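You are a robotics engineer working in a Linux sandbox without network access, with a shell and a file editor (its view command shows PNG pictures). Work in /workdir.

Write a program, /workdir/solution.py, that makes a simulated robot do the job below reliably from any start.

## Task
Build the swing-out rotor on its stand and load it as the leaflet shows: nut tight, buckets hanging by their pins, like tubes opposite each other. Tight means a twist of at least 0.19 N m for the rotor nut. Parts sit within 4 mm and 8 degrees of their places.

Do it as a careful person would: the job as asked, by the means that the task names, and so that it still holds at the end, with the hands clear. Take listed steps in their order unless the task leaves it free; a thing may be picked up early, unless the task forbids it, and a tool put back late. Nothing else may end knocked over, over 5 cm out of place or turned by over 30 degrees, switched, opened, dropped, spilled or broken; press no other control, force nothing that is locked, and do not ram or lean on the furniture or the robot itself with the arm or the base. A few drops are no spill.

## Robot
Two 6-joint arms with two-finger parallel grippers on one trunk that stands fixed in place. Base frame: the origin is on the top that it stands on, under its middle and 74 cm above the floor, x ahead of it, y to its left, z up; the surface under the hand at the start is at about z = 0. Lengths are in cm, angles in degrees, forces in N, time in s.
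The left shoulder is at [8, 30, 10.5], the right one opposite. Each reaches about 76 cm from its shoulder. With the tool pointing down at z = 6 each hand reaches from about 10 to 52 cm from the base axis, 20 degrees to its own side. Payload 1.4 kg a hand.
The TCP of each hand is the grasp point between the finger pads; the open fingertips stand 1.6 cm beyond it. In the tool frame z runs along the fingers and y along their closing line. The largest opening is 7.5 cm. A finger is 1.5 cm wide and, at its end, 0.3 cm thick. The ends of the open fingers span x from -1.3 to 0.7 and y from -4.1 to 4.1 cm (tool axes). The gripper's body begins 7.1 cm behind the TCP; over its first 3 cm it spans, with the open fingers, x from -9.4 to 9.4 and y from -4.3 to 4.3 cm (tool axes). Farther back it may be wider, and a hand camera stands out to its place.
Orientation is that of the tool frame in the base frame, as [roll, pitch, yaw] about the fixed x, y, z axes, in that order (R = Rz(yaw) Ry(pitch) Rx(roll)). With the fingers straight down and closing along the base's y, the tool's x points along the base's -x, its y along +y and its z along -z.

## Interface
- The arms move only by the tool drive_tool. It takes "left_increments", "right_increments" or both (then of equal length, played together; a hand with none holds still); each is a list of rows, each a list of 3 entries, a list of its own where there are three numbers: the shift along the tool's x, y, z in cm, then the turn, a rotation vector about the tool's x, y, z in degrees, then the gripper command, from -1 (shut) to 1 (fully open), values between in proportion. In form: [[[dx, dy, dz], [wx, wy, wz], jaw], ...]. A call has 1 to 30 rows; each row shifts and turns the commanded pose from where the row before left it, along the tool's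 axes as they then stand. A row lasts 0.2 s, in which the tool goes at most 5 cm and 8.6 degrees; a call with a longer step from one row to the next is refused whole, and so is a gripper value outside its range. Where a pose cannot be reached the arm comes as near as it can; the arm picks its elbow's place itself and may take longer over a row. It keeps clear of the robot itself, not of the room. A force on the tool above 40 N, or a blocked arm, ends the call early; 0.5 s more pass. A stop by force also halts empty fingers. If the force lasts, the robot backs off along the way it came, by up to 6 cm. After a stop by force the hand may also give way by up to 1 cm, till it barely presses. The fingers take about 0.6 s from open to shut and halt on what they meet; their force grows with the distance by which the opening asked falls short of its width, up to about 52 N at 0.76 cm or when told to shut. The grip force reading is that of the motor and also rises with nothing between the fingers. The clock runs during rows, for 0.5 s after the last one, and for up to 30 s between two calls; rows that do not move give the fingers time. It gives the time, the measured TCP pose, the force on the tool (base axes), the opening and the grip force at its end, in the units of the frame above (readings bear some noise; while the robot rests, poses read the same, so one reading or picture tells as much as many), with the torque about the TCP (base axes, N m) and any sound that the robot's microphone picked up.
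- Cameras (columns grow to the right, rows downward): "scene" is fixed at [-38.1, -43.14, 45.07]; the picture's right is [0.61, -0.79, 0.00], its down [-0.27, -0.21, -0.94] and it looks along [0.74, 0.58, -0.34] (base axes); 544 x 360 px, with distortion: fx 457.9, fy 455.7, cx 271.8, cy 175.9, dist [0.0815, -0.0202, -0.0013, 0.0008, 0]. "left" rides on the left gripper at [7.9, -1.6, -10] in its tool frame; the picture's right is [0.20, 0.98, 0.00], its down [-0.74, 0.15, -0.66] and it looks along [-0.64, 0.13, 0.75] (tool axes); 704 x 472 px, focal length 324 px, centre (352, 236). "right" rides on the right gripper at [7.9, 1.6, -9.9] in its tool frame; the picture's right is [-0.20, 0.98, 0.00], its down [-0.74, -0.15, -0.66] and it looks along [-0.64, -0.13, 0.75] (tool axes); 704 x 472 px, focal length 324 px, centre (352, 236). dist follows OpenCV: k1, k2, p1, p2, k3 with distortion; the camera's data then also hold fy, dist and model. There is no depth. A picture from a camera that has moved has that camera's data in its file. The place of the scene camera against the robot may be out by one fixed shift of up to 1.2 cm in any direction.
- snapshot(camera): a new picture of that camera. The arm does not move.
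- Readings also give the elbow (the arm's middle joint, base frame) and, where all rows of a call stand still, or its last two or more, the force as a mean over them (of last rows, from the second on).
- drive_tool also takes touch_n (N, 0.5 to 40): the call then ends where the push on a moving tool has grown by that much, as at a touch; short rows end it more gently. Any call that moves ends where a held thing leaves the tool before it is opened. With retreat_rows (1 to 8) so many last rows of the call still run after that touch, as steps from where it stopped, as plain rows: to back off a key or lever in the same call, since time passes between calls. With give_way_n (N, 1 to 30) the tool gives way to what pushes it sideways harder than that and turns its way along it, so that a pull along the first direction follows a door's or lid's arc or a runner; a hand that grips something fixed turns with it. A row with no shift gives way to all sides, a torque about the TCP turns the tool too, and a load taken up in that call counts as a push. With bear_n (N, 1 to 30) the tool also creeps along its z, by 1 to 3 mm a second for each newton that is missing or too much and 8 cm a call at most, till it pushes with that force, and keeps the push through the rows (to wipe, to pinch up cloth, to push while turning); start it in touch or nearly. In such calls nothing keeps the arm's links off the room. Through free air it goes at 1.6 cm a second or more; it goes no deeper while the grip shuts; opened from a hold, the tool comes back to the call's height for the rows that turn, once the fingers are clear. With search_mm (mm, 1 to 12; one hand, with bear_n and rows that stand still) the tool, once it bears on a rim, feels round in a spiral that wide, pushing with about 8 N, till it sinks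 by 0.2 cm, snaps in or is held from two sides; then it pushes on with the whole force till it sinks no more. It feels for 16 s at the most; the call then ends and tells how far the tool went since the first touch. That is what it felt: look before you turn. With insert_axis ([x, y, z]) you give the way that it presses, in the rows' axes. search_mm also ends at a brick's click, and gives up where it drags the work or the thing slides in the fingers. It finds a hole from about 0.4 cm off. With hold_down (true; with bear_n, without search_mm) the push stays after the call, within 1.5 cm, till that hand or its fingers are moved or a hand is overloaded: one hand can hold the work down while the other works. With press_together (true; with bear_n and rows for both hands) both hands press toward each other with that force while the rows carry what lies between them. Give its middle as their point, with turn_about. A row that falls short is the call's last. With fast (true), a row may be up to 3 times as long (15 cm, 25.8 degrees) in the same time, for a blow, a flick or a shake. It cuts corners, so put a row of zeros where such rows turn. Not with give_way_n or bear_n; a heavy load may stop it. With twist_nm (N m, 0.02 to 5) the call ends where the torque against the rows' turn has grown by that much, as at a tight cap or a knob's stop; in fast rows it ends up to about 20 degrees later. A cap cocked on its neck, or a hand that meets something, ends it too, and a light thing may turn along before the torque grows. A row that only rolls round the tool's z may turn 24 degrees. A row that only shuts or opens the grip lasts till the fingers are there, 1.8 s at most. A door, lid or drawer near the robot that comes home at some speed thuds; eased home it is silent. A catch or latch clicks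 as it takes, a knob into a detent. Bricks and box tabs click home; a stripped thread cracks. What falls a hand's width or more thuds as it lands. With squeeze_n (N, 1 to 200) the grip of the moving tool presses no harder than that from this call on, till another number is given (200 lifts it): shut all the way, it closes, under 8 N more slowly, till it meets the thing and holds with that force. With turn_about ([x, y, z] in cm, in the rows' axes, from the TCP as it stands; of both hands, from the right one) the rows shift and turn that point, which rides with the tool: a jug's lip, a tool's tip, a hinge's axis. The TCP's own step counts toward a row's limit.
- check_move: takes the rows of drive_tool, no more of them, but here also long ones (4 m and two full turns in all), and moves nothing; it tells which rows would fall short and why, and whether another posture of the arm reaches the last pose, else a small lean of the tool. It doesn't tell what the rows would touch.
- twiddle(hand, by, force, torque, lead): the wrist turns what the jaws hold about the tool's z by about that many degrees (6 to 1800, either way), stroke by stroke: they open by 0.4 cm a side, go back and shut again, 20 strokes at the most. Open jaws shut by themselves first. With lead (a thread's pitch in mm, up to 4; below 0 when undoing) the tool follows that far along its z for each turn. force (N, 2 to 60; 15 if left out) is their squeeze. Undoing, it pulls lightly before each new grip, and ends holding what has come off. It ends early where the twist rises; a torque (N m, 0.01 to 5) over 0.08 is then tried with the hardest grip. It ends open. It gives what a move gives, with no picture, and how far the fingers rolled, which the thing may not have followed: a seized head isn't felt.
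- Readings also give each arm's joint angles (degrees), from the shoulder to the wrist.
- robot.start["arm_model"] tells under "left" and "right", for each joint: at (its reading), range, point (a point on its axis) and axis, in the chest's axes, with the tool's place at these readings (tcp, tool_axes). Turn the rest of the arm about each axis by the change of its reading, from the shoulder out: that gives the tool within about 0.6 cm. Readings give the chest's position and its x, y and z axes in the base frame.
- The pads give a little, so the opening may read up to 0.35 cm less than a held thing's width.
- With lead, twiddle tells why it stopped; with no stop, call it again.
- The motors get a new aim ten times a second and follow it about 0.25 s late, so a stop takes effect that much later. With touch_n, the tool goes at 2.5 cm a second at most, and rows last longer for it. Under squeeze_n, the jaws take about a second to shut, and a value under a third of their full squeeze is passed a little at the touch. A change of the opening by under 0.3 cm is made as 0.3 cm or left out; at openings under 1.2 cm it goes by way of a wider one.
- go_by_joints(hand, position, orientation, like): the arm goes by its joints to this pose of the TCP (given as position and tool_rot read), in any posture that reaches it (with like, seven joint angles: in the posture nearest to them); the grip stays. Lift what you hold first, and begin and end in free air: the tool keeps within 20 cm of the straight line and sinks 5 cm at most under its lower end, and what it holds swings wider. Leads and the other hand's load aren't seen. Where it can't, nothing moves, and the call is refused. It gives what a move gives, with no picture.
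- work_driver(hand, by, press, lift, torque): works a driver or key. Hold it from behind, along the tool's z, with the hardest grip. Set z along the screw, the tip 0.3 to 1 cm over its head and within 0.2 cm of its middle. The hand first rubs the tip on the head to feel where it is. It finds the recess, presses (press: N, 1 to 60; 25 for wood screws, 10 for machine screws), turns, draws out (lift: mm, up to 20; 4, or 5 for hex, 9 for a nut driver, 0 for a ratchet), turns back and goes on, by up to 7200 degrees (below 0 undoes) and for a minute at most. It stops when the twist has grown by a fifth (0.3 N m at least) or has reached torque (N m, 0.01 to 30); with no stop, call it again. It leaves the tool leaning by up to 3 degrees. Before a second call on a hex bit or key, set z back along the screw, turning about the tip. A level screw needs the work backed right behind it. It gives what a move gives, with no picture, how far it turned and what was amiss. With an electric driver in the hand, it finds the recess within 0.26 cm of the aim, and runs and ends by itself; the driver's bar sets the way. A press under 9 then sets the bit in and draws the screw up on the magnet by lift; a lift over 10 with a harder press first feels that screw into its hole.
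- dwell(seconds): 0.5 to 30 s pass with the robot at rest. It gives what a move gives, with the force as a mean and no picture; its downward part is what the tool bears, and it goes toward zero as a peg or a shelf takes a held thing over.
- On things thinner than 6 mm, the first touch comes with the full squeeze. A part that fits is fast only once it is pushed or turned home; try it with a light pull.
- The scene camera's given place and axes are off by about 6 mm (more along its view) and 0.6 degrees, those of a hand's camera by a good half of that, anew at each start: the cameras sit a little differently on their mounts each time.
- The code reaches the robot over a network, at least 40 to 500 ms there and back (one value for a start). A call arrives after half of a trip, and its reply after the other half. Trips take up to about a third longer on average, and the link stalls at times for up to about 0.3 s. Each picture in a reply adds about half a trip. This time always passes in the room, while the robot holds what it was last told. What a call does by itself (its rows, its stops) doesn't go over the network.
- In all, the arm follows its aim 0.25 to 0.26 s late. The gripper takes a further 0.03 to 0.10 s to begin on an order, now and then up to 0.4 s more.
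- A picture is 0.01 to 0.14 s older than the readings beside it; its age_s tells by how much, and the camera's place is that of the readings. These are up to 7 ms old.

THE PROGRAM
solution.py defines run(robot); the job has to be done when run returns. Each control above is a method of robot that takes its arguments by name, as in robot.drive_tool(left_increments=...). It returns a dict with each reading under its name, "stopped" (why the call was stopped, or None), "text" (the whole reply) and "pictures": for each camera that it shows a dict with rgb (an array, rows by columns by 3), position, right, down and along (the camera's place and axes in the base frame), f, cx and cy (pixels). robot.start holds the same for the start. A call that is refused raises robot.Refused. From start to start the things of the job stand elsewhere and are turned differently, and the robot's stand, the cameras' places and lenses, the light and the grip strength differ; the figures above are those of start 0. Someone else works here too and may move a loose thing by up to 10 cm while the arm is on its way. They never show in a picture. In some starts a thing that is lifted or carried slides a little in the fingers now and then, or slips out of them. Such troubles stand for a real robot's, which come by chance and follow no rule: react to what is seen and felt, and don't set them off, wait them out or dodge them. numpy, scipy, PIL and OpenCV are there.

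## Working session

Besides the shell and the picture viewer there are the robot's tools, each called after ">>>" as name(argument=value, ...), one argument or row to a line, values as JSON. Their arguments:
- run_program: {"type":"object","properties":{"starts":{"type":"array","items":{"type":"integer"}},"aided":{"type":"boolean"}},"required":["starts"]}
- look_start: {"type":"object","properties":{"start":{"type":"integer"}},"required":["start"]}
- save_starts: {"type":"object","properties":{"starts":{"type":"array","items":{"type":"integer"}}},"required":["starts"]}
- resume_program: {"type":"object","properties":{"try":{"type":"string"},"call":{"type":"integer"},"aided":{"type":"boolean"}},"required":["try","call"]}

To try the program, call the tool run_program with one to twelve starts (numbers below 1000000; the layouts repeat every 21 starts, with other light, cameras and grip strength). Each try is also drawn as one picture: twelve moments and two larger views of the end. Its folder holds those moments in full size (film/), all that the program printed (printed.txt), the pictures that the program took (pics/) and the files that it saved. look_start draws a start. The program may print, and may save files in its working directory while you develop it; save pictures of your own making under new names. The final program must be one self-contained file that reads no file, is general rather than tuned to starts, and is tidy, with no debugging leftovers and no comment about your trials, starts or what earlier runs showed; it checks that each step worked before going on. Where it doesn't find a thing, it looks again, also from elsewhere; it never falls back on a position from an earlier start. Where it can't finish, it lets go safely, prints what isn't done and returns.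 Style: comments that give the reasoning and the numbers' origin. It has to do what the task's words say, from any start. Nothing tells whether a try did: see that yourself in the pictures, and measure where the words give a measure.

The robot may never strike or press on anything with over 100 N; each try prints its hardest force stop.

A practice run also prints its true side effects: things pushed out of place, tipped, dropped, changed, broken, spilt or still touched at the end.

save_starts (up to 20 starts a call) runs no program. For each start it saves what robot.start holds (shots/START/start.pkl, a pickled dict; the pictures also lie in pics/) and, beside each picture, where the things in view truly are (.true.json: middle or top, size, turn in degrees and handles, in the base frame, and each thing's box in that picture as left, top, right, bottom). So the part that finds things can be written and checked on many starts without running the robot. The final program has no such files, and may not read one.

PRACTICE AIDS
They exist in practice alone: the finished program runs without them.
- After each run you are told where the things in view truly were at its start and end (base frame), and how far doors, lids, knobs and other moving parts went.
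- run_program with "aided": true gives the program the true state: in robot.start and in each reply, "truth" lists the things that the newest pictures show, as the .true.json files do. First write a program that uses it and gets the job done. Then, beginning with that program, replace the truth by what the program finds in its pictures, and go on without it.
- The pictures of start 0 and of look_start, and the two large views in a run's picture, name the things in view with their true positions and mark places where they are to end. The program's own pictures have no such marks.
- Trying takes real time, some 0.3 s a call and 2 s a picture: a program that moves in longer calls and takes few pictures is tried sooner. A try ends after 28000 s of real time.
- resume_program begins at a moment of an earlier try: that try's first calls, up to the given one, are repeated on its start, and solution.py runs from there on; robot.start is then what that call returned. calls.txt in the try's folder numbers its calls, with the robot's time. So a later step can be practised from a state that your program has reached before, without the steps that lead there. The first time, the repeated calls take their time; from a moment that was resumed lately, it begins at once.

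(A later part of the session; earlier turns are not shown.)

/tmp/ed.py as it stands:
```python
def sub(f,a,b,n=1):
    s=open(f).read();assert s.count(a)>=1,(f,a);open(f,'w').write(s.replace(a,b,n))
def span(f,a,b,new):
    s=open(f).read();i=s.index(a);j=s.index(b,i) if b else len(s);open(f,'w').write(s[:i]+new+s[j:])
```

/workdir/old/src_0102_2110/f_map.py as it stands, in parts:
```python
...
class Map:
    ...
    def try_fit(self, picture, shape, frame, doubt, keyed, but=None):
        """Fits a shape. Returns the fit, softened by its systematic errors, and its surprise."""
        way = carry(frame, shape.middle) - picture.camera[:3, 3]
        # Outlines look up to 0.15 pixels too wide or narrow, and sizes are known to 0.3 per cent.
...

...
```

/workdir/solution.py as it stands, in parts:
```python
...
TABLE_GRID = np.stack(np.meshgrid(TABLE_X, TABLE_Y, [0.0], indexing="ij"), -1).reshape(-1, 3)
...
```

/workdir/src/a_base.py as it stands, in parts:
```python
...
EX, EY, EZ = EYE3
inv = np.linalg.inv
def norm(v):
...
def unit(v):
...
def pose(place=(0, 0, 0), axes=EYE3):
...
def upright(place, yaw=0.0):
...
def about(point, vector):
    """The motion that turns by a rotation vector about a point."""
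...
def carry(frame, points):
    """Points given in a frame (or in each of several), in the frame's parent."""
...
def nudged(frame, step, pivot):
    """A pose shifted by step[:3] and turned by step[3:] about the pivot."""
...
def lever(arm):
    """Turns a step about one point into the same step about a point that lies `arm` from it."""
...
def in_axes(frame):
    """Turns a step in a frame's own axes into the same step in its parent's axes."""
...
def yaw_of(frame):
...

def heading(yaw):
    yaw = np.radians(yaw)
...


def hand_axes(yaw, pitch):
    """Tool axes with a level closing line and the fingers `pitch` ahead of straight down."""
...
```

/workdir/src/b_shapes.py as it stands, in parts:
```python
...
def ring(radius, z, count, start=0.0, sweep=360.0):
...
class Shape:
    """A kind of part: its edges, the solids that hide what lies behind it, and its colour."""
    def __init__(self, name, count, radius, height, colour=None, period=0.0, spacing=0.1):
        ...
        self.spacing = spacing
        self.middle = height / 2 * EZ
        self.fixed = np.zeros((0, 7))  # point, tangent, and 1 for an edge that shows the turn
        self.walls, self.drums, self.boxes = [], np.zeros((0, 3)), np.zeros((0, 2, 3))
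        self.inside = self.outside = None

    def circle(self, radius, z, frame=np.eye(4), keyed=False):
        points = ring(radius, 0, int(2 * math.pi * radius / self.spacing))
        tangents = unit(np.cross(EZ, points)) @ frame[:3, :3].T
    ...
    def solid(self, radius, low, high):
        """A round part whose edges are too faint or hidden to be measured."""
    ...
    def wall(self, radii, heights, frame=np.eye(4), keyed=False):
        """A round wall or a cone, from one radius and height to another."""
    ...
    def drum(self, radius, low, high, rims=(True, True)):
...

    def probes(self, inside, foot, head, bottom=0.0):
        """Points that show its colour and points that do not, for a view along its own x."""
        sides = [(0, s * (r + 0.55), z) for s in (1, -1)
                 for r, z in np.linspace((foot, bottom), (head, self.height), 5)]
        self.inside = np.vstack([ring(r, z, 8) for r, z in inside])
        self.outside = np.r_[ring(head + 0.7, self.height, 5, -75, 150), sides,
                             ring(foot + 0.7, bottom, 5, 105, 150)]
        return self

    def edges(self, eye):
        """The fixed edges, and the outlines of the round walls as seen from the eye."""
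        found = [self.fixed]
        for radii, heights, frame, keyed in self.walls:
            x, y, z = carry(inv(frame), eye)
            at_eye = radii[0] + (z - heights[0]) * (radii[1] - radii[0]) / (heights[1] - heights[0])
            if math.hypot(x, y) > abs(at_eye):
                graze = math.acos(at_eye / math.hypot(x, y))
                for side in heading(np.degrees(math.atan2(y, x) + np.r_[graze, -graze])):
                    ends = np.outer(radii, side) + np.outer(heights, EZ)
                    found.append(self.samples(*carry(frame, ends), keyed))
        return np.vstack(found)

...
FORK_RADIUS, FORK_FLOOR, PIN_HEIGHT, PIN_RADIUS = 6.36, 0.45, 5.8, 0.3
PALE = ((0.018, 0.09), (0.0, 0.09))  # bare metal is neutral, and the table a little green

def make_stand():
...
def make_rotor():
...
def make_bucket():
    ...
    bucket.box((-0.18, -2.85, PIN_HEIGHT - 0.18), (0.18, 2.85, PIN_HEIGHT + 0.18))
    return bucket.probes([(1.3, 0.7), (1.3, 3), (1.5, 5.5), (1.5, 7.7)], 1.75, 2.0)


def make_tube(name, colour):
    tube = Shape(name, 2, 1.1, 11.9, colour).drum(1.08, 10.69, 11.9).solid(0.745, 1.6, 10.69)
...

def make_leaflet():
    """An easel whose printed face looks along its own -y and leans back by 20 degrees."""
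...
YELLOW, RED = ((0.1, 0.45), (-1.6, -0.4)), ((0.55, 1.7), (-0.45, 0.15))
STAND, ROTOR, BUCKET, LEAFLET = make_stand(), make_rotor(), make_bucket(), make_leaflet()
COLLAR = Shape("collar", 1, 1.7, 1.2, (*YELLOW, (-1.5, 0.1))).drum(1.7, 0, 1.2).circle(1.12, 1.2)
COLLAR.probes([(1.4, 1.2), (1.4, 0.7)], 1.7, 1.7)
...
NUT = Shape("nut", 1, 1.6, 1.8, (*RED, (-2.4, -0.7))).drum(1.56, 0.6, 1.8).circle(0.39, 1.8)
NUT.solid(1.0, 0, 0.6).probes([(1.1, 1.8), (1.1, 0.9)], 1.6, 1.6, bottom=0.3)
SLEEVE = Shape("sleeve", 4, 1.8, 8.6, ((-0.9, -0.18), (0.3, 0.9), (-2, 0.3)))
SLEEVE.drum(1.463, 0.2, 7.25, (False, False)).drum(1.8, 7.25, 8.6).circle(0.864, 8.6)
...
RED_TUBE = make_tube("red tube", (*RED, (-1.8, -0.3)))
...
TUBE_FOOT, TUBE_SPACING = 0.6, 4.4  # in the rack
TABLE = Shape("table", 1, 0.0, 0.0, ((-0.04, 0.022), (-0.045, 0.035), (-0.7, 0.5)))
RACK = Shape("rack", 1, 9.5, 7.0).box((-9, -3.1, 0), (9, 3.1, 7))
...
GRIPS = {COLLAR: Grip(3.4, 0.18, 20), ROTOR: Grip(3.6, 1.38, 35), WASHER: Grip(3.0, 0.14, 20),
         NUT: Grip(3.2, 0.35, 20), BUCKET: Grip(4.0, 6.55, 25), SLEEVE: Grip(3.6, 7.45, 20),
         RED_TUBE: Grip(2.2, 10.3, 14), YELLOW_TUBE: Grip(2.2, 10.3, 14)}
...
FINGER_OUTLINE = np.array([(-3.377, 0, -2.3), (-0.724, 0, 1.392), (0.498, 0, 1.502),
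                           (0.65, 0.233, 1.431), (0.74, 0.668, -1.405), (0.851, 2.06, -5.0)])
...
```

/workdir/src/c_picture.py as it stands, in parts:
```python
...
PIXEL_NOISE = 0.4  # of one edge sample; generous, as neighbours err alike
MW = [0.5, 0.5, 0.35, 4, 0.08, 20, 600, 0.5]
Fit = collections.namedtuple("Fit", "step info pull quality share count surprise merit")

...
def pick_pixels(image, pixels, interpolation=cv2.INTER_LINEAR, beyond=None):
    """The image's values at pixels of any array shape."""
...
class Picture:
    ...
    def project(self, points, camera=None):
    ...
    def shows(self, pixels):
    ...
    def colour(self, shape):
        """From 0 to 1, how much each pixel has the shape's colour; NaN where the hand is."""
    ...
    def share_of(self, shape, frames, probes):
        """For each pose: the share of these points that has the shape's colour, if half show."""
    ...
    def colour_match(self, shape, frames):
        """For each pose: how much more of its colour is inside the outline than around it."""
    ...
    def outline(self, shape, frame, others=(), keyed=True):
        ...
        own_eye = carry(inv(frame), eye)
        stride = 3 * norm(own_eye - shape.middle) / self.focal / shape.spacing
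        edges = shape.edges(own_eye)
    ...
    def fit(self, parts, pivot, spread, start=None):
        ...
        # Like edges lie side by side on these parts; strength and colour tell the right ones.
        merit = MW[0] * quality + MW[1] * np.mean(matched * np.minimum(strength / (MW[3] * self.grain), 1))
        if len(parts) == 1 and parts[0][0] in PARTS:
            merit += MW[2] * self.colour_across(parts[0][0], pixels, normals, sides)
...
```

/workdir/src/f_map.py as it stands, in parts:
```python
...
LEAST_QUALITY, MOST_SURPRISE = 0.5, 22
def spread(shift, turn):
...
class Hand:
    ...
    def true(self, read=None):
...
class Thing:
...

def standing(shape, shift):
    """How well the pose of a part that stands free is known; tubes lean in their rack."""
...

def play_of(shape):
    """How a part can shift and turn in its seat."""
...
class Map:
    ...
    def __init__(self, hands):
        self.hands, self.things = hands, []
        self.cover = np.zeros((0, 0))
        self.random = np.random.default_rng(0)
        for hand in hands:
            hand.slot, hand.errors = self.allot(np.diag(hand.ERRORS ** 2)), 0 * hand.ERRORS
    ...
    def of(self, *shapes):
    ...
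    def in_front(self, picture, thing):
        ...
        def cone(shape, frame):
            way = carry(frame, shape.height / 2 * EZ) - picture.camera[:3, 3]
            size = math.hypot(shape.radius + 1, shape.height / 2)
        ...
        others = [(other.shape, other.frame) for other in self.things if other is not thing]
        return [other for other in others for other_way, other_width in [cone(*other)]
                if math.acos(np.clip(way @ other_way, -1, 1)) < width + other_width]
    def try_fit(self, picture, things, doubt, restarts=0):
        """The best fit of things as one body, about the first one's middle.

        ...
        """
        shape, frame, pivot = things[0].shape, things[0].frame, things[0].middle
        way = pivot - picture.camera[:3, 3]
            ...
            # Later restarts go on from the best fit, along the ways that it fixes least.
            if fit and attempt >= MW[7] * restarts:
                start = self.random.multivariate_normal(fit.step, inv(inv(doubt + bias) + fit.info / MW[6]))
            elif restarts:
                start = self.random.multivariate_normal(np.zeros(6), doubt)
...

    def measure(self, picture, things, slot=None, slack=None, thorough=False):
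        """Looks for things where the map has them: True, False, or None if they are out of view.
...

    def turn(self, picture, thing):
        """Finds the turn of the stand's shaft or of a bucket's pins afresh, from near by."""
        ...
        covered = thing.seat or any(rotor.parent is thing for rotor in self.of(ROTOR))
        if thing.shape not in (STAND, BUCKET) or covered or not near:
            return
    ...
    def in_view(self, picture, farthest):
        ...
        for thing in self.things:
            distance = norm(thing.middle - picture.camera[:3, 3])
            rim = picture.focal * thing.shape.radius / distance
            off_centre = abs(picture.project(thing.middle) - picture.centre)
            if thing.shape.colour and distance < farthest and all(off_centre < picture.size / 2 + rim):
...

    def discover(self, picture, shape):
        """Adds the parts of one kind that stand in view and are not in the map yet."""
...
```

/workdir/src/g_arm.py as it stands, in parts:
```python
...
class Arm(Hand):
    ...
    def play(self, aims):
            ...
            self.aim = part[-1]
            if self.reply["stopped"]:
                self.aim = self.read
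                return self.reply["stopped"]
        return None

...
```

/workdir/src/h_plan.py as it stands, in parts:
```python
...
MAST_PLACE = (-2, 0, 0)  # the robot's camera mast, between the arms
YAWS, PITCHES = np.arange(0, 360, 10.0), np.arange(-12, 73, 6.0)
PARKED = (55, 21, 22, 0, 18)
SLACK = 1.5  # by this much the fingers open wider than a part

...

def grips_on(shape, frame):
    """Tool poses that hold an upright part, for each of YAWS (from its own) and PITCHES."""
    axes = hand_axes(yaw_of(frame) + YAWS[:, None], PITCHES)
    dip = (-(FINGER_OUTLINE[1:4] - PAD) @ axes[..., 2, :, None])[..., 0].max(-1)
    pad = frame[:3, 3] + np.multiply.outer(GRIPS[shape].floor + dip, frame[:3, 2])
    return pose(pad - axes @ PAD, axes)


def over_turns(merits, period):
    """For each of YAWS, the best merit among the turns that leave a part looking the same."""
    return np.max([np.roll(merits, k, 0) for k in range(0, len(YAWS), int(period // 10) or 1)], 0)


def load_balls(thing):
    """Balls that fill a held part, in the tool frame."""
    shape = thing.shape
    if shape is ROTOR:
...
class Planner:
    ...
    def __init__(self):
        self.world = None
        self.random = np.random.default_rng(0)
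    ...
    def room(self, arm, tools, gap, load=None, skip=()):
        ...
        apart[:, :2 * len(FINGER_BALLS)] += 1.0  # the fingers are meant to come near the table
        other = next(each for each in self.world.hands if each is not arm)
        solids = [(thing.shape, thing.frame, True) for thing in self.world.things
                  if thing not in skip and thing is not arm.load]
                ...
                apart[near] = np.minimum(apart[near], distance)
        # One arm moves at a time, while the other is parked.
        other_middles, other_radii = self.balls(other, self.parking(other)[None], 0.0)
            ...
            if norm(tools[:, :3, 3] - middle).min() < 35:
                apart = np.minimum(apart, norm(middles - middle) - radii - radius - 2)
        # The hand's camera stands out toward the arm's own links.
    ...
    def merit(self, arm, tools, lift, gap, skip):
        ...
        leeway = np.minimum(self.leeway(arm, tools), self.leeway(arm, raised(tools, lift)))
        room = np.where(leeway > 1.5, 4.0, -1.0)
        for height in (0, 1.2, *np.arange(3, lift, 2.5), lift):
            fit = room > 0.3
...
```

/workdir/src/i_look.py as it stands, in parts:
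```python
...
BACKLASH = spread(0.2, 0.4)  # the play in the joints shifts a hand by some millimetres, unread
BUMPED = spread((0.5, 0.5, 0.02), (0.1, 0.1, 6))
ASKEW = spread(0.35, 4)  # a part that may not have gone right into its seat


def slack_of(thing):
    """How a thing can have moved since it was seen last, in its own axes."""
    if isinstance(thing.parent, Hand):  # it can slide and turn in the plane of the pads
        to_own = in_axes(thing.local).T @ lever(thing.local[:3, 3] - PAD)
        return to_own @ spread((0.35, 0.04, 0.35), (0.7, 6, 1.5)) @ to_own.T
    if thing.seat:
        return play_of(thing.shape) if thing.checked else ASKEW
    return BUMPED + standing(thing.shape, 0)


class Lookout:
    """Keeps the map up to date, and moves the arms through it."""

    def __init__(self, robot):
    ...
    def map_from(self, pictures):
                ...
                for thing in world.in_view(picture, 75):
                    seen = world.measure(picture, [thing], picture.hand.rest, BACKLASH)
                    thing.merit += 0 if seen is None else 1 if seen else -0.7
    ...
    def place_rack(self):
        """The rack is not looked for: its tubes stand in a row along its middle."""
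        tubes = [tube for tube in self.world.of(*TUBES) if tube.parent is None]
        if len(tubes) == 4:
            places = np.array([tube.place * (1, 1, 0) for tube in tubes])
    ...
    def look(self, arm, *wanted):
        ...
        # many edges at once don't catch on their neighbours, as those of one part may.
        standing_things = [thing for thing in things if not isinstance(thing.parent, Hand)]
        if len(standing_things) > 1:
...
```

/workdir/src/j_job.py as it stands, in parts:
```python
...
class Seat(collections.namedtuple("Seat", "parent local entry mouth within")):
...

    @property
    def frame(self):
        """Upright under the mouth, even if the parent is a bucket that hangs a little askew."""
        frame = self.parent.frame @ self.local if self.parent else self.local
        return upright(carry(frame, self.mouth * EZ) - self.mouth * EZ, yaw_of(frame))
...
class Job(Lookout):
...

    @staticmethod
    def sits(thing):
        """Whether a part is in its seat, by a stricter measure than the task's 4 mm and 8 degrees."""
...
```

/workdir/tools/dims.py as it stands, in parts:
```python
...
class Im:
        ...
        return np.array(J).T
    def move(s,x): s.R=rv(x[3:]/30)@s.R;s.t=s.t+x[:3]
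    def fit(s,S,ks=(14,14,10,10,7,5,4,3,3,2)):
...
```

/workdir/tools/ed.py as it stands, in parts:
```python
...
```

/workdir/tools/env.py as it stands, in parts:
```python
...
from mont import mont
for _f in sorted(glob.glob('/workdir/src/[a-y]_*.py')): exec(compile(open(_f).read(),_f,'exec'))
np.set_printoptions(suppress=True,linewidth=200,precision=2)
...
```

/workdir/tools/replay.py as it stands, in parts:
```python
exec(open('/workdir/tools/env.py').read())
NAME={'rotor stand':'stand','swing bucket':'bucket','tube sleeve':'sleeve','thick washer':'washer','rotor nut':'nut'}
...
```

```bash
cd /workdir && cp -r src old/src_0103_0800 && python3 - <<'E'
exec(open('/workdir/tools/ed.py').read())
A,B,C,F,G,H,I,J=['src/%s.py'%n for n in 'a_base b_shapes c_picture f_map g_arm h_plan i_look j_job'.split()]
sub(A,'''def heading(yaw):''','''def lies(frame):
    return frame[2, 2] < 0.5


def heading(yaw):''')
# ---- shapes
sub(B,'''        self.middle = height / 2 * EZ
''','''        self.middle = self.landmark = height / 2 * EZ  # the landmark is what pictures fix best
''')
sub(B,'''        self.inside = self.outside = None
''','''        self.inside = self.outside = None
        self.axes, self.level = EZ[None], height / 2  # its axis and its middle's height, at rest
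        self.fallen = None
''')
span(B,'    def probes(','    def edges(','''    def probes(self, inside, foot, head, bottom=0.0):
        """Points that show its colour and points that do not, for a view along its own x."""
        sides = [(0, s * (r + 0.55), z) for s in (1, -1)
                 for r, z in np.linspace((foot, bottom), (head, self.height), 5)]
        self.inside = np.vstack([ring(r, z, 8) for r, z in inside])
        self.outside = np.r_[sides, ring(head + 0.7, self.height, 5, -75, 150),
                             ring(foot + 0.7, bottom, 5, 105, 150)]
        return self

    def topples(self, foot, head, inside, colour=None):
        """Tells how it looks when it has fallen over and lies on two rims, each (radius, height)."""
        incline = (head[0] - foot[0]) / (head[1] - foot[1])
        fallen = self.fallen = Shape(self.name, 0, self.radius, self.height, colour or self.colour)
        fallen.probes(inside, foot[0], head[0])
        fallen.outside = np.r_[fallen.outside[:10], np.outer((-2.5, self.height + 2.5), EZ)]
        fallen.axes = unit(ring(1, incline, 36))
        fallen.level = foot[0] + incline * (self.height / 2 - foot[1])
        return self

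''')
sub(B,'''    return bucket.probes([(1.3, 0.7), (1.3, 3), (1.5, 5.5), (1.5, 7.7)], 1.75, 2.0)
''','''    inside = [(1.3, 0.7), (1.3, 3), (1.5, 5.5), (1.5, 7.7)]
    return bucket.probes(inside, 1.75, 2.0).topples((1.754, 0.1), (2.0, 5.31), inside)


def make_sleeve():
    sleeve = Shape("sleeve", 4, 1.8, 8.6, ((-0.9, -0.18), (0.3, 0.9), (-2, 0.3)))
    sleeve.drum(1.463, 0.2, 7.25, (False, False)).drum(1.8, 7.25, 8.6).circle(0.864, 8.6)
    inside = [(1.0, 1), (1.0, 3.5), (1.0, 6), (1.35, 8.5)]
    return sleeve.probes(inside, 1.46, 1.8).topples((1.463, 0.2), (1.8, 7.25), inside)
''')
span(B,'def make_tube(','def make_leaflet','''def make_tube(name, cap, cap_or_liquid):
    tube = Shape(name, 2, 1.1, 11.9, cap).drum(1.08, 10.69, 11.9).solid(0.745, 1.6, 10.69)
    # Either the clear wall (0.79) or the liquid in it (0.71) shows. The tip tells the tube's tilt.
    tube.wall((0.76, 0.79), (8.0, 10.69)).wall(0.75, (1.6, 4.0)).wall((0.24, 0.745), (0, 1.6))
    tube.landmark, tube.level = 11.3 * EZ, tube.level + TUBE_FOOT
    inside, liquid = [(0.85, 10.9), (0.85, 11.7)], [(0.4, 2), (0.4, 4), (0.4, 5.8)]
    tube.topples((0.79, 1.6), (1.08, 10.69), liquid + inside, cap_or_liquid)
    return tube.probes(inside, 1.0, 1.0, bottom=10.7)


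''')
sub(B,'''PALE = (''','''TUBE_FOOT = 0.6  # the height of a tube's tip in the rack
PALE = (''')
span(B,'SLEEVE = Shape(','TABLE = Shape','''RED_TUBE = make_tube("red tube", (*RED, (-1.8, -0.3)), ((0.2, 1.7), (-0.25, 0.2), (-1.8, -0.3)))
YELLOW_TUBE = make_tube("yellow tube", (*YELLOW, (-0.7, 0.7)),
                        ((0.1, 0.45), (-1.6, -0.22), (-0.7, 0.7)))
TUBES = (RED_TUBE, YELLOW_TUBE)
''')
sub(B,'''STAND, ROTOR, BUCKET, LEAFLET = make_stand(), make_rotor(), make_bucket(), make_leaflet()
''','''STAND, ROTOR, LEAFLET = make_stand(), make_rotor(), make_leaflet()
BUCKET, SLEEVE = make_bucket(), make_sleeve()
''')
# ---- picture
sub(C,'''MW = [0.5, 0.5, 0.35, 4, 0.08, 20, 600, 0.5]
''','')
sub(C,'''        merit = MW[0] * quality + MW[1] * np.mean(matched * np.minimum(strength / (MW[3] * self.grain), 1))
''','''        merit = 0.3 * quality + 0.7 * np.mean(matched * np.minimum(strength / (5 * self.grain), 1))
''')
sub(C,'MW[2]','0.35')
sub(C,'own_eye - shape.middle','own_eye - shape.landmark')
# ---- map
sub(F,'''    @property
    def middle(self):
        return carry(self.frame, self.shape.middle)
''','''    @property
    def landmark(self):
        return carry(self.frame, self.shape.landmark)
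''')
span(F,'def standing(','def play_of','''def resting(shape, frame, shift, height=0.02):
    """The covariance of a part that stands or lies free, given its doubt sideways and in height."""
    lean = 5 * height
    if shape in TUBES and not lies(frame):  # it leans in its rack
        height, lean = height + 0.06, 1.5
    to_own = lever(-1 * lies(frame) * shape.middle) @ in_axes(frame).T
    return to_own @ spread((shift, shift, height), (lean, lean, min(12 * shift, 20))) @ to_own.T


''')
sub(F,'''        self.hands, self.things = hands, []
''','''        self.hands, self.things = hands, []
        self.table = None  # from -1 to 1 for each spot, whether the bare table was seen there
        self.wall = None  # a pose on the table's far edge, with its y into the wall
''')
sub(F,'''            way = carry(frame, shape.height / 2 * EZ) - picture''','''            way = carry(frame, shape.middle) - picture''')
sub(F,"about the first one's middle","about the first one's landmark")
sub(F,'things[0].frame, things[0].middle','things[0].frame, things[0].landmark')
sub(F,'''            if fit and attempt >= MW[7] * restarts:
                start = self.random.multivariate_normal(fit.step, inv(inv(doubt + bias) + fit.info / MW[6]))
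''','''            if fit and attempt >= restarts / 2:
                scatter = inv(inv(doubt + bias) + fit.info / 600)
                start = self.random.multivariate_normal(fit.step, (scatter + scatter.T) / 2)
''')
span(F,'    def measure(','    def turn(','''    def measure(self, picture, things, slot=None, slacks=(), thorough=False):
        """Looks for things where the map has them: True, False, or None if they are out of view.

        The unknowns of the slot may have jumped since the last picture, by the first of the slacks
        or by more of them together. That is believed where it explains the picture clearly better.
        """
        def good(fit):
            return fit and fit.quality > LEAST_QUALITY and fit.surprise < MOST_SURPRISE

        hand, pivot = picture.hand, things[0].landmark
        rows = self.rows(things[0], pivot) - self.rows(hand, pivot)
        doubt = rows @ self.cover @ rows.T
        fit, jump = self.try_fit(picture, things, doubt), None
        for slack in itertools.accumulate(slacks):
            if thorough or (fit and not (good(fit) and fit.quality > 0.72)):
                loose = self.try_fit(picture, things, doubt + rows[:, slot] @ slack @ rows[:, slot].T,
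                                     24 * thorough)
                if good(loose) and not (good(fit) and loose.merit < fit.merit + 0.08):
                    fit, jump = loose, slack
        if not good(fit):
            return False if fit and fit.share > 0.5 else None
        if jump is not None:
            self.cover[slot, slot] += jump
        if jump is not None or len(things) == 1:  # else they are measured one by one anyway
            self.update(rows, fit.info, fit.pull)
            picture.camera = hand.true() @ hand.eye.mount
        return True

''')
sub(F,'''        if thing.shape not in (STAND, BUCKET) or covered or not near:''','''        if thing.shape not in (STAND, BUCKET) or covered or not near or lies(thing.frame):''')
sub(F,'''            distance = norm(thing.middle - picture''','''            distance = norm(thing.landmark - picture''')
sub(F,'picture.project(thing.middle)','picture.project(thing.landmark)')
span(F,'    def discover(','    @staticmethod\n    def from_above','''    def candidates(self, picture, shape):
        """Poses at which a part's colour shows as it would if the part rested there."""
        eye, spots = picture.camera[:3, 3], TABLE_GRID + shape.level * EZ
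        spots = spots[norm(TABLE_GRID - eye) < 30 + 9 * shape.radius + 3 * shape.height]
        spots = spots[(abs(picture.project(spots + shape.landmark - shape.middle) - picture.centre)
                       < picture.size / 2).all(1)]
        core = ring(2.9, 1.2, 6) if shape is ROTOR else shape.inside[::len(shape.inside) // 5]
        core = (core - shape.middle) * (len(shape.axes) == 1)
        tint = pick_pixels(picture.colour(shape), picture.project(spots[:, None] + core), beyond=0)
        spots = spots[(tint > 0.5).mean(1) > (0.8 if shape is ROTOR else 0.4)]
        if shape is ROTOR or len(shape.axes) > 1:  # costly to try in all turns: skip wide areas
            around = picture.project(spots[:, None] + ring(max(9.2, shape.height / 2), 0, 12))
            spots = spots[(pick_pixels(picture.colour(shape), around) > 0.5).mean(1) < 0.4]
        spots = spots[~self.taken(shape, spots)]
        if not len(spots):
            return
        axes = shape.axes[:, None]
        ahead = heading(np.arange(0, 90, 6.0))[:, None] if shape is ROTOR else spots - eye
        side = unit(np.cross(axes, ahead))
        frames = pose(spots - shape.height / 2 * axes,
                      np.stack(np.broadcast_arrays(np.cross(side, axes), side, axes), -1))
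        frames = frames.reshape(-1, 4, 4)
        middles = carry(frames, [shape.middle])[:, 0]
        matches = np.nan_to_num(picture.colour_match(shape, frames))
        for _ in range(shape.count + 5):
            best = matches.argmax()
            if matches[best] < 0.4:
                return
            close = norm(middles - middles[best]) < max(2, shape.radius)
            middle = middles[close & (matches > matches[best] - 0.04)].mean(0)
            frame = pose(middle - middles[best]) @ frames[best]
            matches[close] = 0
            yield frame
            if lies(frame):  # the colour hardly tells head from foot
                yield about(middle, 180 * EZ) @ frame @ upright((0, 0, 0), 180)

    def discover(self, picture, shape, fallen=False):
        """Adds the parts of one kind that stand in view, or lie there, and are not in the map."""
        def fit_at(frame):
            pivot = carry(frame, shape.landmark)
            rows, own = self.rows(picture.hand, pivot), lever(pivot - frame[:3, 3]) @ in_axes(frame)
            doubt = rows @ self.cover @ rows.T + own @ resting(shape, frame, 0.6) @ own.T
            fit = self.try_fit(picture, [Thing(shape, frame, None)], doubt, 4 * lies(frame))
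            good = fit and fit.share > 0.5 and fit.surprise < MOST_SURPRISE
            return good and fit.quality > LEAST_QUALITY + 0.1 * lies(frame) and fit, pivot

        hits, found = [], []
        for look in [shape, shape.fallen] if fallen and shape.fallen else [shape]:
            for frame in self.candidates(picture, look):
                fit, pivot = fit_at(frame)
                fitted = nudged(frame, fit.step, pivot) if fit else frame
                match = picture.colour_match(look, fitted[None])[0]
                if fit and fit.quality + match > 1.25:
                    hits.append((fit.merit, fit.quality * match, frame, carry(fitted, shape.middle)))
        for _, merit, frame, middle in sorted(hits, key=lambda hit: -hit[0]):
            fit, pivot = fit_at(frame)  # anew, as each find tells a little about the camera too
            if fit and not self.taken(shape, middle[None])[0]:
                found.append(self.add(shape, frame, resting(shape, frame, 5)))
                found[-1].merit = merit
                self.update(self.rows(found[-1], pivot) - self.rows(picture.hand, pivot),
                            fit.info, fit.pull)
                picture.camera = picture.hand.true() @ picture.hand.eye.mount
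        return found

    def taken(self, shape, spots):
        """Whether a part over these spots would be where the map has another."""
        taken = np.zeros(len(spots), bool)
        for thing in self.things:
            if thing.shape is not RACK and thing.parent is None:
                taken |= thing.distance(spots) < 0.4 + 0.5 * min(shape.radius, 6)
        return taken

    def find_again(self, picture, stand):
        """Shifts the stand, with all on it, to where the picture shows it, if it does."""
        things = self.things
        self.things = [thing for thing in things if stand not in (thing, *thing.bearers)]
        found, self.things = self.discover(picture, STAND), things
        if found:
            frame = upright(found[0].place, yaw_of(stand.frame))
            self.put(stand, None, frame, resting(STAND, frame, 0.4, 0.1))

''')
sub(F,'''    @property
    def bearers(self):''','''    def distance(self, spots):
        """How far sideways these spots are from its lower part."""
        points = spots * (1, 1, 0) + (self.place[2] + 0.8) * EZ
        return self.shape.distance(carry(inv(self.frame), points))

    @property
    def bearers(self):''')
s=open(F).read().rstrip('\n')
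s+='''

    def find_wall(self):
        """The table ends at a wall behind the leaflet, where the view from above changes colour."""
        bins, best = np.arange(0, 36, 0.5), 0.0
        for leaflet, yaw in itertools.product(self.of(LEAFLET), range(-14, 15)):
            frame = upright(leaflet.place, yaw_of(leaflet.frame) + yaw)
            along, back, _ = carry(inv(frame), TABLE_GRID).T
            beside = abs(along) > LEAFLET.radius
            strips = np.histogram(back[beside], bins, weights=self.table.ravel()[beside])[0]
            steps = np.convolve(strips, np.repeat((-1, 1), 4), "valid")
            if steps.max() > best:
                best, self.wall = steps.max(), frame @ pose(bins[steps.argmax() + 4] * EY)
'''
open(F,'w').write(s)
# ---- arm
sub(G,'''            if self.reply["stopped"]:
                self.aim = self.read
                return self.reply["stopped"]
''','''            if self.reply["stopped"] or "out of reach" in self.reply["text"]:
                self.aim = self.read
                return self.reply["stopped"] or "out of reach"
''')
# ---- plan
sub(H,'''YAWS, PITCHES = np.arange(0, 360, 10.0), np.arange(-12, 73, 6.0)
''','''YAWS, PITCHES = np.arange(0, 360, 10.0), np.arange(-12, 73, 6.0)
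LYING_PITCHES = np.arange(-42, 49, 6.0)
''')
span(H,'def grips_on(','def over_turns','''def grips_on(shape, frame):
    """Tool poses that hold a part by its head, for each of YAWS (from its own) and PITCHES.

    If it lies: with its head ahead of the hand or behind it, for each of LYING_PITCHES.
    """
    axis = frame[:3, 2]
    if lies(frame):
        axes = hand_axes(math.degrees(math.atan2(axis[1], axis[0])) + np.c_[[0, 180]], LYING_PITCHES)
    else:
        axes = hand_axes(yaw_of(frame) + YAWS[:, None], PITCHES)
    dip = (axis @ axes @ (PAD - FINGER_OUTLINE[1:4]).T).max(-1)
    pad = frame[:3, 3] + np.multiply.outer(GRIPS[shape].floor + dip, axis)
    return pose(pad - axes @ PAD, axes)


''')
sub(H,'''        other = next(each''','''        if self.world.wall is not None:
            apart = np.minimum(apart, -carry(inv(self.world.wall), middles)[..., 1] - radii - 1)
        other = next(each''')
span(H,'        solids = [(thing.shape, thing.frame, True)','        # One arm moves at a time','''        # Each solid with the balls that must clear it, and a margin. The leaflet's place is known
        # less well, and the robot refuses to come within some centimetres of its other arm.
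        solids = [(thing.shape, thing.frame, True, 0.6 * (thing.shape is LEAFLET))
                  for thing in self.world.things if thing not in skip and thing is not arm.load]
        solids += [(MAST, pose(MAST_PLACE), True, 0.0),
                   (ARM_FOOT, pose(other.linkage.base * (1, 1, 0)), True, 2.0),
                   (ARM_FOOT, pose(arm.linkage.base * (1, 1, 0)), hand, 0.0)]
        for shape, frame, which, margin in solids:
            reach = math.hypot(shape.radius, shape.height / 2) + radii + margin + 2
            near = which & (norm(middles - carry(frame, shape.middle)) < reach)
            if near.any():
                distance = shape.distance(carry(inv(frame), middles[near]))
                distance -= np.broadcast_to(radii, near.shape)[near] + margin
                apart[near] = np.minimum(apart[near], distance)
''')
sub(H,'- radii - radius - 2)','- radii - radius - 4)')
sub(H,'''        room = np.where(leeway > 1.5, 4.0, -1.0)
''','''        level = abs(tools[:, 2, 1]) < 0.15  # ways are planned for a level closing line
        room = np.where(level & (leeway > 1.5), 4.0, -1.0)
''')
E
grep -n "middle\b" src/i_look.py src/j_job.py; grep -n "standing(\|self.table\|TUBE_SPACING" src/*.py tools/*.py
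```

```text
src/i_look.py:99:        """The rack is not looked for: its tubes stand in a row along its middle."""
src/j_job.py:7:    higher, where it should be `within` that much of the middle.
src/j_job.py:21:        """Whether its mouth is well inside the picture's near edge, 36 degrees off the middle."""
src/j_job.py:336:        off = carry(thing.local, thing.shape.middle) - carry(thing.seat.local, thing.shape.middle)
src/c_picture.py:45:        self.table_tone = None
src/c_picture.py:79:        self.table_tone = np.r_[self.eye.table_tint, light]
src/c_picture.py:85:            tone = self.tone - self.table_tone.astype(np.float32)
src/c_picture.py:254:        self.table_tint = None
src/f_map.py:119:        self.table = None  # from -1 to 1 for each spot, whether the bare table was seen there
src/f_map.py:407:            strips = np.histogram(back[beside], bins, weights=self.table.ravel()[beside])[0]
src/i_look.py:20:    return BUMPED + standing(thing.shape, 0)
src/i_look.py:29:        self.world = self.table = None
src/i_look.py:94:        self.table = world.from_above(pictures, TABLE)
src/i_look.py:179:        spots = TABLE_GRID[(TABLE_GRID % 2 == 0).all(1) & (self.table.ravel() > -0.9)]
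src/j_job.py:102:        table = cv2.blur(self.table, (width, width)).ravel()
src/j_job.py:326:                       play_of(thing.shape) if seat.parent else standing(thing.shape, 0.4))
tools/t_cal.py:12:            t=W.add(SH[n],upright((c[0],c[1],TUBE_FOOT*('tube' in n)),y),standing(SH[n],0.05));t.turn_known=True
```

```bash
cd /workdir && python3 - <<'E'
exec(open('/workdir/tools/ed.py').read())
A,B,C,F,G,H,I,J=['src/%s.py'%n for n in 'a_base b_shapes c_picture f_map g_arm h_plan i_look j_job'.split()]
sub(F,'''            middle = middles[close & (matches > matches[best] - 0.04)].mean(0)
            frame = pose(middle - middles[best]) @ frames[best]
            matches[close] = 0
            yield frame
            if lies(frame):  # the colour hardly tells head from foot
                yield about(middle, 180 * EZ) @ frame @ upright((0, 0, 0), 180)
''','''            shift = pose(middles[close & (matches > matches[best] - 0.04)].mean(0) - middles[best])
            matches[close] = 0
            yield shift @ frames[best]
            if lies(frames[best]):  # the colour hardly tells head from foot
                yield shift @ frames[best - len(frames) // 2]
''')
# ---- look
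span(I,'BUMPED = ','class Lookout','''ASKEW = spread(0.35, 4)  # a part that may not have gone right into its seat


def slacks_of(thing):
    """How a thing can have moved since it was seen last, in its own axes; the likelier way first."""
    if isinstance(thing.parent, Hand):  # it can slide and turn in the plane of the pads
        to_own = in_axes(thing.local).T @ lever(thing.local[:3, 3] - PAD)
        return [to_own @ spread((0.35, 0.04, 0.35), (0.7, 6, 1.5)) @ to_own.T]
    if thing.seat:
        return [play_of(thing.shape) if thing.checked else ASKEW]
    if thing.shape is STAND:
        return [spread((0.5, 0.5, 0.1), (0.2, 0.2, 0)), spread(0, (0, 0, 6))]
    return [resting(thing.shape, thing.frame, 0.5, 0.12)]


''')
sub(I,'self.world = self.table = None','self.world = None')
sub(I,'picture.hand.rest, BACKLASH)','picture.hand.rest, [BACKLASH])')
sub(I,'''        self.table = world.from_above(pictures, TABLE)
''','''        world.table = world.from_above(pictures, TABLE)
        world.find_wall()
''')
sub(I,'''        tubes = [tube for tube in self.world.of(*TUBES) if tube.parent is None]
''','''        tubes = [tube for tube in self.world.of(*TUBES) if not tube.parent and not lies(tube.frame)]
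''')
span(I,'        standing_things = [','    def move(','''        at_rest = [thing for thing in things if not isinstance(thing.parent, Hand)]
        if len(at_rest) > 1:
            world.measure(picture, at_rest, arm.rest, [BACKLASH])
        seated = [thing for thing in things if thing.checked]
        seen = {}
        if seated:
            stand = seated[0].bearers[-1]
            seen[stand] = world.measure(picture, [stand, *seated], stand.slot, slacks_of(stand))
        for thing in things:
            sought = thing in wanted and not thing.checked
            if thing in seen:
                world.measure(picture, [thing])
            else:
                seen[thing] = world.measure(picture, [thing], thing.slot, slacks_of(thing), sought)
            if seen[thing]:
                thing.merit = 1.0
                world.turn(picture, thing)
            elif seen[thing] is False and thing.shape is STAND:
                world.find_again(picture, thing)
            elif seen[thing] is False and not thing.parent:
                # It may only be hidden by an arm, unless the bare table shows in its place.
                bare = picture.share_of(TABLE, thing.frame[None], thing.shape.inside)[0] > 0.4
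                thing.merit = min(thing.merit, 1) - 0.6 * bare - 1.1 * sought
                if thing.merit < 0:
                    self.lose(thing)
        for shape in self.missing():
            world.discover(picture, shape, fallen=True)
        self.place_rack()
        return [seen.get(thing) for thing in wanted]

''')
sub(I,'self.table.ravel()','self.world.table.ravel()')
E
cat > /tmp/new_job_head.py <<'E'
E
python3 tools/sv.py runs/030_start49 runs/030_start50 runs/030_start51 2>&1 | tail -5 & python3 tools/sv.py runs/030_start52 runs/030_start53 runs/030_start54 2>&1 | tail -5; wait
```

```text
030_start49 21 lea 8.0/8, sta 0.9/8, sle 1.1/10, buc 0.7/8, rot 0.7/6, sle 1.3/5, sle 1.2/8, sle 1.0/5, nut 1.4/5, buc 0.6/6, yel 1.1/5, yel 1.5/7, was 1.5/6, col 1.2/5, red 1.5/4, red 1.4/5 missing []  21s
030_start50 21 lea 34.0/5, sle 0.6/9, sle 0.6/5, buc 0.5/5, col 0.6/5, sle 0.8/6, sle 1.0/4, yel 0.6/8, nut 0.8/0, red 0.8/4, red 0.9/6, was 1.0/6 missing ['yellow tube']  20s
030_start51 21 red 0.8/9, yel 0.8/9, was 0.6/8, sle 1.1/6, sle 0.7/5, sle 0.6/5, yel 0.5/9, red 0.7/9, nut 0.9/6, sle 1.0/5 missing []  19s
030_start52 21 lea 3.2/5, sle 0.9/6, sle 0.7/4, red 0.7/4, nut 8.9/6, sle 0.5/3 missing ['yellow tube']  21s
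030_start53 21 buc 0.7/7, yel 0.7/9, buc 0.9/5, nut 23.1/5, was 0.5/6, sle 0.7/6, col 0.5/6, buc 0.7/4, red 0.8/7, yel 1.1/8, sle 0.6/6, sle 0.6/2, buc 0.9/3 missing []  20s
030_start54 21 was 0.7/11, yel 0.7/7, nut 0.8/4, sle 0.7/9, sle 1.1/4, yel 0.9/6, col 0.9/5, sle 0.7/5, red 1.0/6, buc 0.7/6, red 0.9/6 missing []  19s
```

```bash
cd /workdir && for s in 50 52 53; do grep -m1 "leaflet\[" runs/030_start$s/dev.txt | tr -s ' ' | grep -o -e "nut[^/]*/[0-9]*" -e "yellow[^/]*/[0-9]*" -e "\['.*" | tr '\n' ' '; echo; done; cat > /tmp/t.py <<'E'
exec(open('/workdir/tools/replay.py').read().split("if __name__")[0])
J,pics,th=survey_of(sys.argv[1]+'/log.pkl')
print([(t.shape.name,t.place.round(1).tolist(),round(t.merit)) for t in J.world.of(NUT,*TUBES)])
E
python3 /tmp/t.py runs/030_start50 & python3 /tmp/t.py runs/030_start52; wait
```

```text
yellow tube[29.1 -4.3 0.6]/7 yellow tube[32. -0.9 0.6]/8 nut[ 0.7 11. 0. ]/0 
yellow tube[ 49.2 -16.1 0.7]/5 yellow tube[ 50.3 -11.9 0.7]/5 nut[ 22.7 -10.5 -0. ]/6 
yellow tube[41.7 -5. 0.7]/8 nut[ 7.5 14.3 -0. ]/5 yellow tube[38.5 -7.8 0.7]/8 
[('yellow tube', [49.9, -12.1, 0.6], 6), ('red tube', [46.3, -25.0, 0.6], 4), ('nut', [22.4, -10.9, -0.0], 6), ('red tube', [47.5, -20.5, 0.6], 5)]
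[('yellow tube', [32.0, -1.6, 0.7], 8), ('nut', [0.2, 10.4, 0.0], 0), ('red tube', [25.9, -8.2, 0.6], 4), ('red tube', [23.0, -11.5, 0.6], 6)]
```

```bash
cd /workdir && cat > /tmp/t.py <<'E'
exec(open('/workdir/tools/replay.py').read().split("if __name__")[0])
_d=Map.discover;_c=Map.candidates
def c(self,p,sh):
    r=list(_c(self,p,sh))
    if sh is YELLOW_TUBE and r: print('  cand',[f[:2,3].round(1).tolist() for f in r])
    return r
Map.candidates=c
def d(self,p,sh,**k):
    r=_d(self,p,sh,**k)
    if sh is YELLOW_TUBE and r: print([(t.place[:2].round(1).tolist(),round(t.merit,1)) for t in self.of(sh)])
    return r
Map.discover=d
J,pics,th=survey_of(sys.argv[1]+'/log.pkl')
print([(t.shape.name,t.place.round(1).tolist(),round(t.merit)) for t in J.world.of(NUT,*TUBES)])
E
python3 /tmp/t.py runs/030_start50 > /tmp/a.txt & python3 /tmp/t.py runs/030_start52; wait; cat /tmp/a.txt
```

```text
  cand [[48.7, -16.5], [50.0, -18.2], [47.2, -14.7]]
[([48.7, -16.5], np.float64(1.0))]
  cand [[49.5, -12.0], [47.5, -15.5], [49.5, -17.5], [48.0, -10.5], [51.0, -13.5]]
[([48.7, -16.3], np.float64(2.0)), ([49.8, -12.0], np.float64(0.9)), ([48.8, -16.4], np.float64(0.8))]
  cand [[23.5, -25.0]]
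  cand [[21.5, -22.5]]
  cand [[23.5, -23.5]]
  cand [[49.5, -18.0], [51.0, -13.0], [49.0, -11.0], [47.8, -15.0]]
  cand [[25.5, -8.0]]
  cand [[50.0, -15.5], [47.5, -17.0], [48.5, -13.0]]
  cand [[27.0, -22.5]]
  cand [[51.8, -12.0], [48.5, -12.0], [50.7, -16.3], [47.0, -16.5]]
[('yellow tube', [49.9, -12.1, 0.6], 6), ('red tube', [46.3, -25.0, 0.6], 4), ('nut', [22.4, -10.9, -0.0], 6), ('red tube', [47.5, -20.5, 0.6], 5)]
  cand [[17.5, 20.0]]
  cand [[29.0, -5.0], [31.5, -1.5], [15.5, 18.5], [30.0, 0.0], [33.0, -3.0], [30.0, -7.0]]
[([31.5, -1.4], np.float64(0.9))]
  cand [[13.5, 18.0]]
  cand [[30.0, -3.2], [28.0, -5.5], [32.5, -0.5], [30.5, -2.0]]
  cand [[29.5, -4.5], [33.5, -0.5], [30.5, -2.5], [27.2, -6.0]]
  cand [[29.8, -3.8], [28.5, -5.5]]
  cand [[29.0, -5.0]]
  cand [[29.0, -5.0]]
  cand [[29.0, -5.0], [19.0, 4.0]]
[('yellow tube', [32.0, -1.6, 0.7], 8), ('nut', [0.2, 10.4, 0.0], 0), ('red tube', [25.9, -8.2, 0.6], 4), ('red tube', [23.0, -11.5, 0.6], 6)]
```

```bash
cd /workdir && python3 - <<'E'
exec(open('/workdir/tools/ed.py').read())
F='src/f_map.py'
sub(F,'''        return [other for other in others for other_way''','''        if thing.shape in TUBES and not thing.parent and not lies(thing.frame):
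            others.append((RACK, thing.frame))  # it hides the tip, even before it is in the map
        return [other for other in others for other_way''')
sub(F,'''frame, carry(fitted, shape.middle)))
        for _, merit, frame, middle in''','''frame, carry(fitted, look.landmark)))
        for _, merit, frame, spot in''')
sub(F,'self.taken(shape, middle[None])','self.taken(shape, spot[None])')
sub(F,'< 0.4 + 0.5 * min','< 0.7 + 0.4 * min')
E
python3 tools/sv.py runs/030_start49 runs/030_start50 runs/030_start51 runs/026_start[1-6] runs/021_start0 2>&1 | sed 's/ 2[01] .*missing/ missing/' > /tmp/a.txt & python3 tools/sv.py runs/030_start52 runs/030_start53 runs/030_start54 runs/015_start3[3-9] runs/015_start40 2>&1 | sed 's/ [12][0-9] .*missing/ missing/'; wait; cat /tmp/a.txt
```

```text
030_start52 missing []  20s
030_start53 missing []  20s
030_start54 missing []  21s
015_start33 missing []  20s
015_start34 missing []  21s
015_start35 missing ['red tube']  19s
015_start36 missing []  21s
015_start37 missing ['collar']  18s
015_start38 missing []  19s
015_start39 missing []  20s
015_start40 missing []  16s
030_start49 missing []  20s
030_start50 missing []  19s
030_start51 missing []  21s
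/026_start1 missing []  21s
/026_start2 missing []  20s
/026_start3 missing ['stand', 'bucket', 'washer'] leaf 20s
/026_start4 missing []  20s
/026_start5 missing []  20s
/026_start6 missing []  21s
/021_start0 missing []  21s
```

```bash
cd /workdir && cat tools/old.py | head -5; mkdir -p /tmp/o/tools && sed 's#/workdir/src/#/workdir/old/src_0103_0710/#' tools/env.py > /tmp/o/env.py && sed 's#/workdir/tools/env.py#/tmp/o/env.py#' tools/replay.py > /tmp/o/replay.py && sed 's#/workdir/tools/replay.py#/tmp/o/replay.py#' tools/sv.py > /tmp/o/sv.py && (python3 /tmp/o/sv.py runs/026_start3 runs/015_start35 runs/015_start37 | cut -c1-300 > /tmp/a.txt &
cat > /tmp/t.py <<'E'
exec(open('/workdir/tools/replay.py').read().split("if __name__")[0])
_d=Map.discover
def d(self,p,sh,**k):
    r=_d(self,p,sh,**k)
    if r: print(p.hand.side[0],[(t.shape.name[:3],t.place[:2].round(1).tolist(),round(float(t.merit),1)) for t in r],p.hand.errors[:6].round(1))
    return r
Map.discover=d
J,pics,th=survey_of(sys.argv[1]+'/log.pkl')
E
python3 /tmp/t.py runs/026_start3 | head -30; wait; cat /tmp/a.txt)
```

```text
exec(open('/workdir/tools/env.py').read())
SH={v.name:v for v in list(globals().values()) if isinstance(v,Shape)}
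class H: pass
def old_look(run,n):
    run=glob.glob('/workdir/runs/%s*'%run)[0]
l [('sta', [33.5, 15.2], 0.4)] [ 0.1 -0.5  0.3  0.  -3.7 -0.4]
l [('buc', [43.3, 41.7], 0.7)] [ 0.1 -0.1  0.4  1.4 -3.2 -0.4]
r [('sle', [27.6, 0.8], 0.9), ('sle', [36.0, 1.4], 0.9), ('sle', [14.3, 2.2], 0.9), ('sle', [17.9, -4.8], 0.9)] [ 0.   0.1 -0.2 -1.5 -1.3 -0.3]
l [('buc', [27.8, 57.1], 0.8)] [ 0.  -0.2  0.4  1.5 -3.1 -2.5]
r [('buc', [17.1, 52.7], 0.9)] [-0.1  0.4 -0.  -2.  -0.4  2.9]
l [('was', [17.2, 15.2], 0.8)] [ 0.3  0.   0.3  1.6 -2.8 -0.3]
l [('sle', [27.0, -2.6], 0.7)] [ 0.3  0.1  0.3  1.9 -2.9 -0.3]
l [('nut', [4.4, -9.4], 0.5)] [ 0.3  0.1  0.3  2.  -2.9 -0.4]
l [('sta', [29.3, 15.7], 0.5)] [ 0.4  0.   0.2  2.8 -2.2 -0.5]
l [('sle', [13.1, 0.9], 0.7), ('sle', [16.4, -7.0], 0.4)] [ 0.3  0.1  0.2  2.8 -2.2 -0.4]
l [('buc', [42.3, 41.2], 0.7)] [ 0.3  0.1  0.2  3.  -2.  -0.6]
r [('red', [37.5, -14.6], 0.9)] [-0.1  0.4  0.  -2.  -0.3  2.8]
r [('yel', [37.6, -10.2], 0.9)] [-0.1  0.4  0.  -2.  -0.3  2.8]
r [('col', [25.1, -25.2], 0.9)] [-0.1  0.4  0.  -2.  -0.3  2.8]
r [('sle', [36.3, 1.2], 1.0)] [-0.1  0.3  0.  -1.9 -0.3  2.7]
r [('rot', [24.2, 36.0], 0.4)] [-0.1  0.3  0.  -1.9 -0.3  2.7]
r [('yel', [37.6, -5.4], 0.9)] [-0.1  0.3  0.  -1.9 -0.3  2.7]
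r [('sle', [28.1, 1.1], 0.8)] [-0.1  0.3  0.  -2.  -0.3  2.7]
l [('buc', [26.5, 55.5], 0.8)] [ 0.6  0.1  0.2  2.9 -1.9 -0.7]
l [('buc', [40.8, 29.7], 0.6)] [ 0.7  0.1  0.3  2.8 -2.  -0.5]
l [('red', [78.7, 40.3], 0.6), ('red', [77.9, 40.5], 0.6), ('red', [63.4, 40.6], 0.6)] [ 0.6  0.1  0.3  2.8 -2.  -0.6]
l [('red', [37.7, -19.6], 1.0), ('red', [37.8, -24.8], 1.0), ('red', [37.6, -24.5], 1.0)] [ 0.8  0.4  0.4  2.2 -2.2 -0.2]
r [('was', [40.7, 0.5], 0.4)] [-0.2  0.3  0.2 -2.1 -0.2  2.6]
r [('sle', [15.3, 3.2], 0.8), ('sle', [18.4, -4.1], 0.8)] [-0.2  0.4  0.2 -2.2 -0.2  2.6]
r [('buc', [16.6, 52.0], 0.9)] [-0.2  0.4  0.2 -2.2 -0.2  2.6]
/026_start3 21 lea 7.7/6, buc 0.5/6, buc 0.6/6, buc 0.6/8, buc 0.5/7 missing []  17s
015_start35 21 red 0.6/7, nut 0.6/7, was 0.7/5, yel 0.6/10, red 0.6/7, sle 0.8/4 missing []  14s
015_start37 21 buc 0.5/6, buc 0.6/5 missing ['collar']  12s
```

```bash
cd /workdir && cat > /tmp/t.py <<'E'
exec(open('/workdir/tools/replay.py').read().split("if __name__")[0])
_d=Map.discover;_t=Map.try_fit;ims=[]
def t(self,p,ts,doubt,r=0):
    f=_t(self,p,ts,doubt,r)
    if f: 
        fr=nudged(ts[0].frame,f.step,ts[0].landmark)
        print(ts[0].shape.name,ts[0].place.round(1),f.step.round(1),'q%.2f s%.2f x%.0f m%.2f'%(f.quality,f.share,f.surprise,f.merit),p.colour_match(ts[0].shape,fr[None]))
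        if len(ims)<2: ims.append(overlay(p,p.rgb,[(ts[0].shape,fr,False,(255,0,255))],1))
    return f
Map.try_fit=t
def d(self,p,sh,**k):
    r=_d(self,p,sh,**k)
    if sh is BUCKET: mont(ims,'/workdir/pics/a.png',cols=2,scale=1);sys.exit()
    return r
Map.discover=d
J,pics,th=survey_of(sys.argv[1]+'/log.pkl')
E
python3 /tmp/t.py runs/026_start3 | head -30
```

```text
stand [34.  16.5  0. ] [-0.3 -0.6  0.8  4.   0.4 -3.6] q0.52 s0.82 x19 m0.56 [0.77]
stand [54.5 32.   0. ] [-1.2  3.2  0.  -4.4 -0.6  8.3] q0.46 s0.40 x12 m0.19 [nan]
stand [34.  16.5  0. ] [-0.3 -0.6  0.8  4.   0.4 -3.6] q0.52 s0.82 x19 m0.56 [0.77]
sleeve [29.4 -3.3  0. ] [ 0.2 -0.3 -0.   0.3 -1.4  6.7] q0.59 s0.49 x16 m0.81 [1.]
sleeve [30.  -4.5  0. ] [-0.4  0.8 -0.1  0.4 -1.8  9.1] q0.67 s0.49 x27 m0.80 [1.]
sleeve [38.8 -4.2  0. ] [ 0.1  0.1  0.5  0.  -0.5  6.8] q0.26 s1.00 x9 m0.31 [0.84]
sleeve [40.5 -6.2  0. ] [-1.6  2.1  0.5  0.5 -1.4  2.8] q0.71 s1.00 x29 m0.76 [0.82]
sleeve [41.5 -7.2  0. ] [-3.6  4.4  0.3  0.2 -0.1 -3.5] q0.52 s1.00 x49 m0.44 [0.73]
sleeve [31.3 -6.7  0. ] [-1.9  3.4  0.2  0.4 -1.2  9.4] q0.47 s0.49 x38 m0.58 [1.]
sleeve [28.  -0.5  0. ] [ 1.3 -2.8  0.1  0.1 -0.7  9.4] q0.27 s0.50 x22 m0.35 [1.]
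sleeve [36.8 -2.   0. ] [ 1.8 -2.1  0.6 -0.1 -0.4 -0. ] q0.41 s1.00 x30 m0.42 [0.82]
sleeve [43. -9.  0.] [-1.8  2.5 -0.6  0.7 -0.2 -2. ] q0.51 s1.00 x36 m0.44 [0.62]
bucket [40.8 29.   0. ] [ 1.1  0.1 -0.6 -2.4 -1.1 -6.6] q0.44 s0.91 x92 m0.25 [0.94]
bucket [38.2 28.7  0. ] [ 2.8  0.5 -0.3 -1.1 -0.2 -1.6] q0.48 s0.93 x33 m0.54 [0.99]
bucket [45.5 29.5  0. ] [-3.  -0.4 -1.2 -1.8 -0.1 16.6] q0.56 s0.97 x104 m0.24 [0.94]
bucket [42.5 29.   0. ] [-0.2  0.1 -1.  -2.  -0.5 -4. ] q0.45 s0.95 x82 m0.27 [0.94]
bucket [59.5 32.5  0. ] [-4.8 -1.1 -1.1 -0.4  1.5  0.8] q0.65 s0.63 x74 m0.27 [0.22]
bucket [48.2 30.4  0. ] [-5.7 -1.3 -1.2 -2.1  0.4 20.7] q0.51 s0.97 x166 m-0.10 [0.94]
bucket [47.2 30.   0. ] [-4.5 -0.9 -1.3 -1.9  0.5 11.9] q0.53 s0.97 x131 m0.07 [0.94]
```

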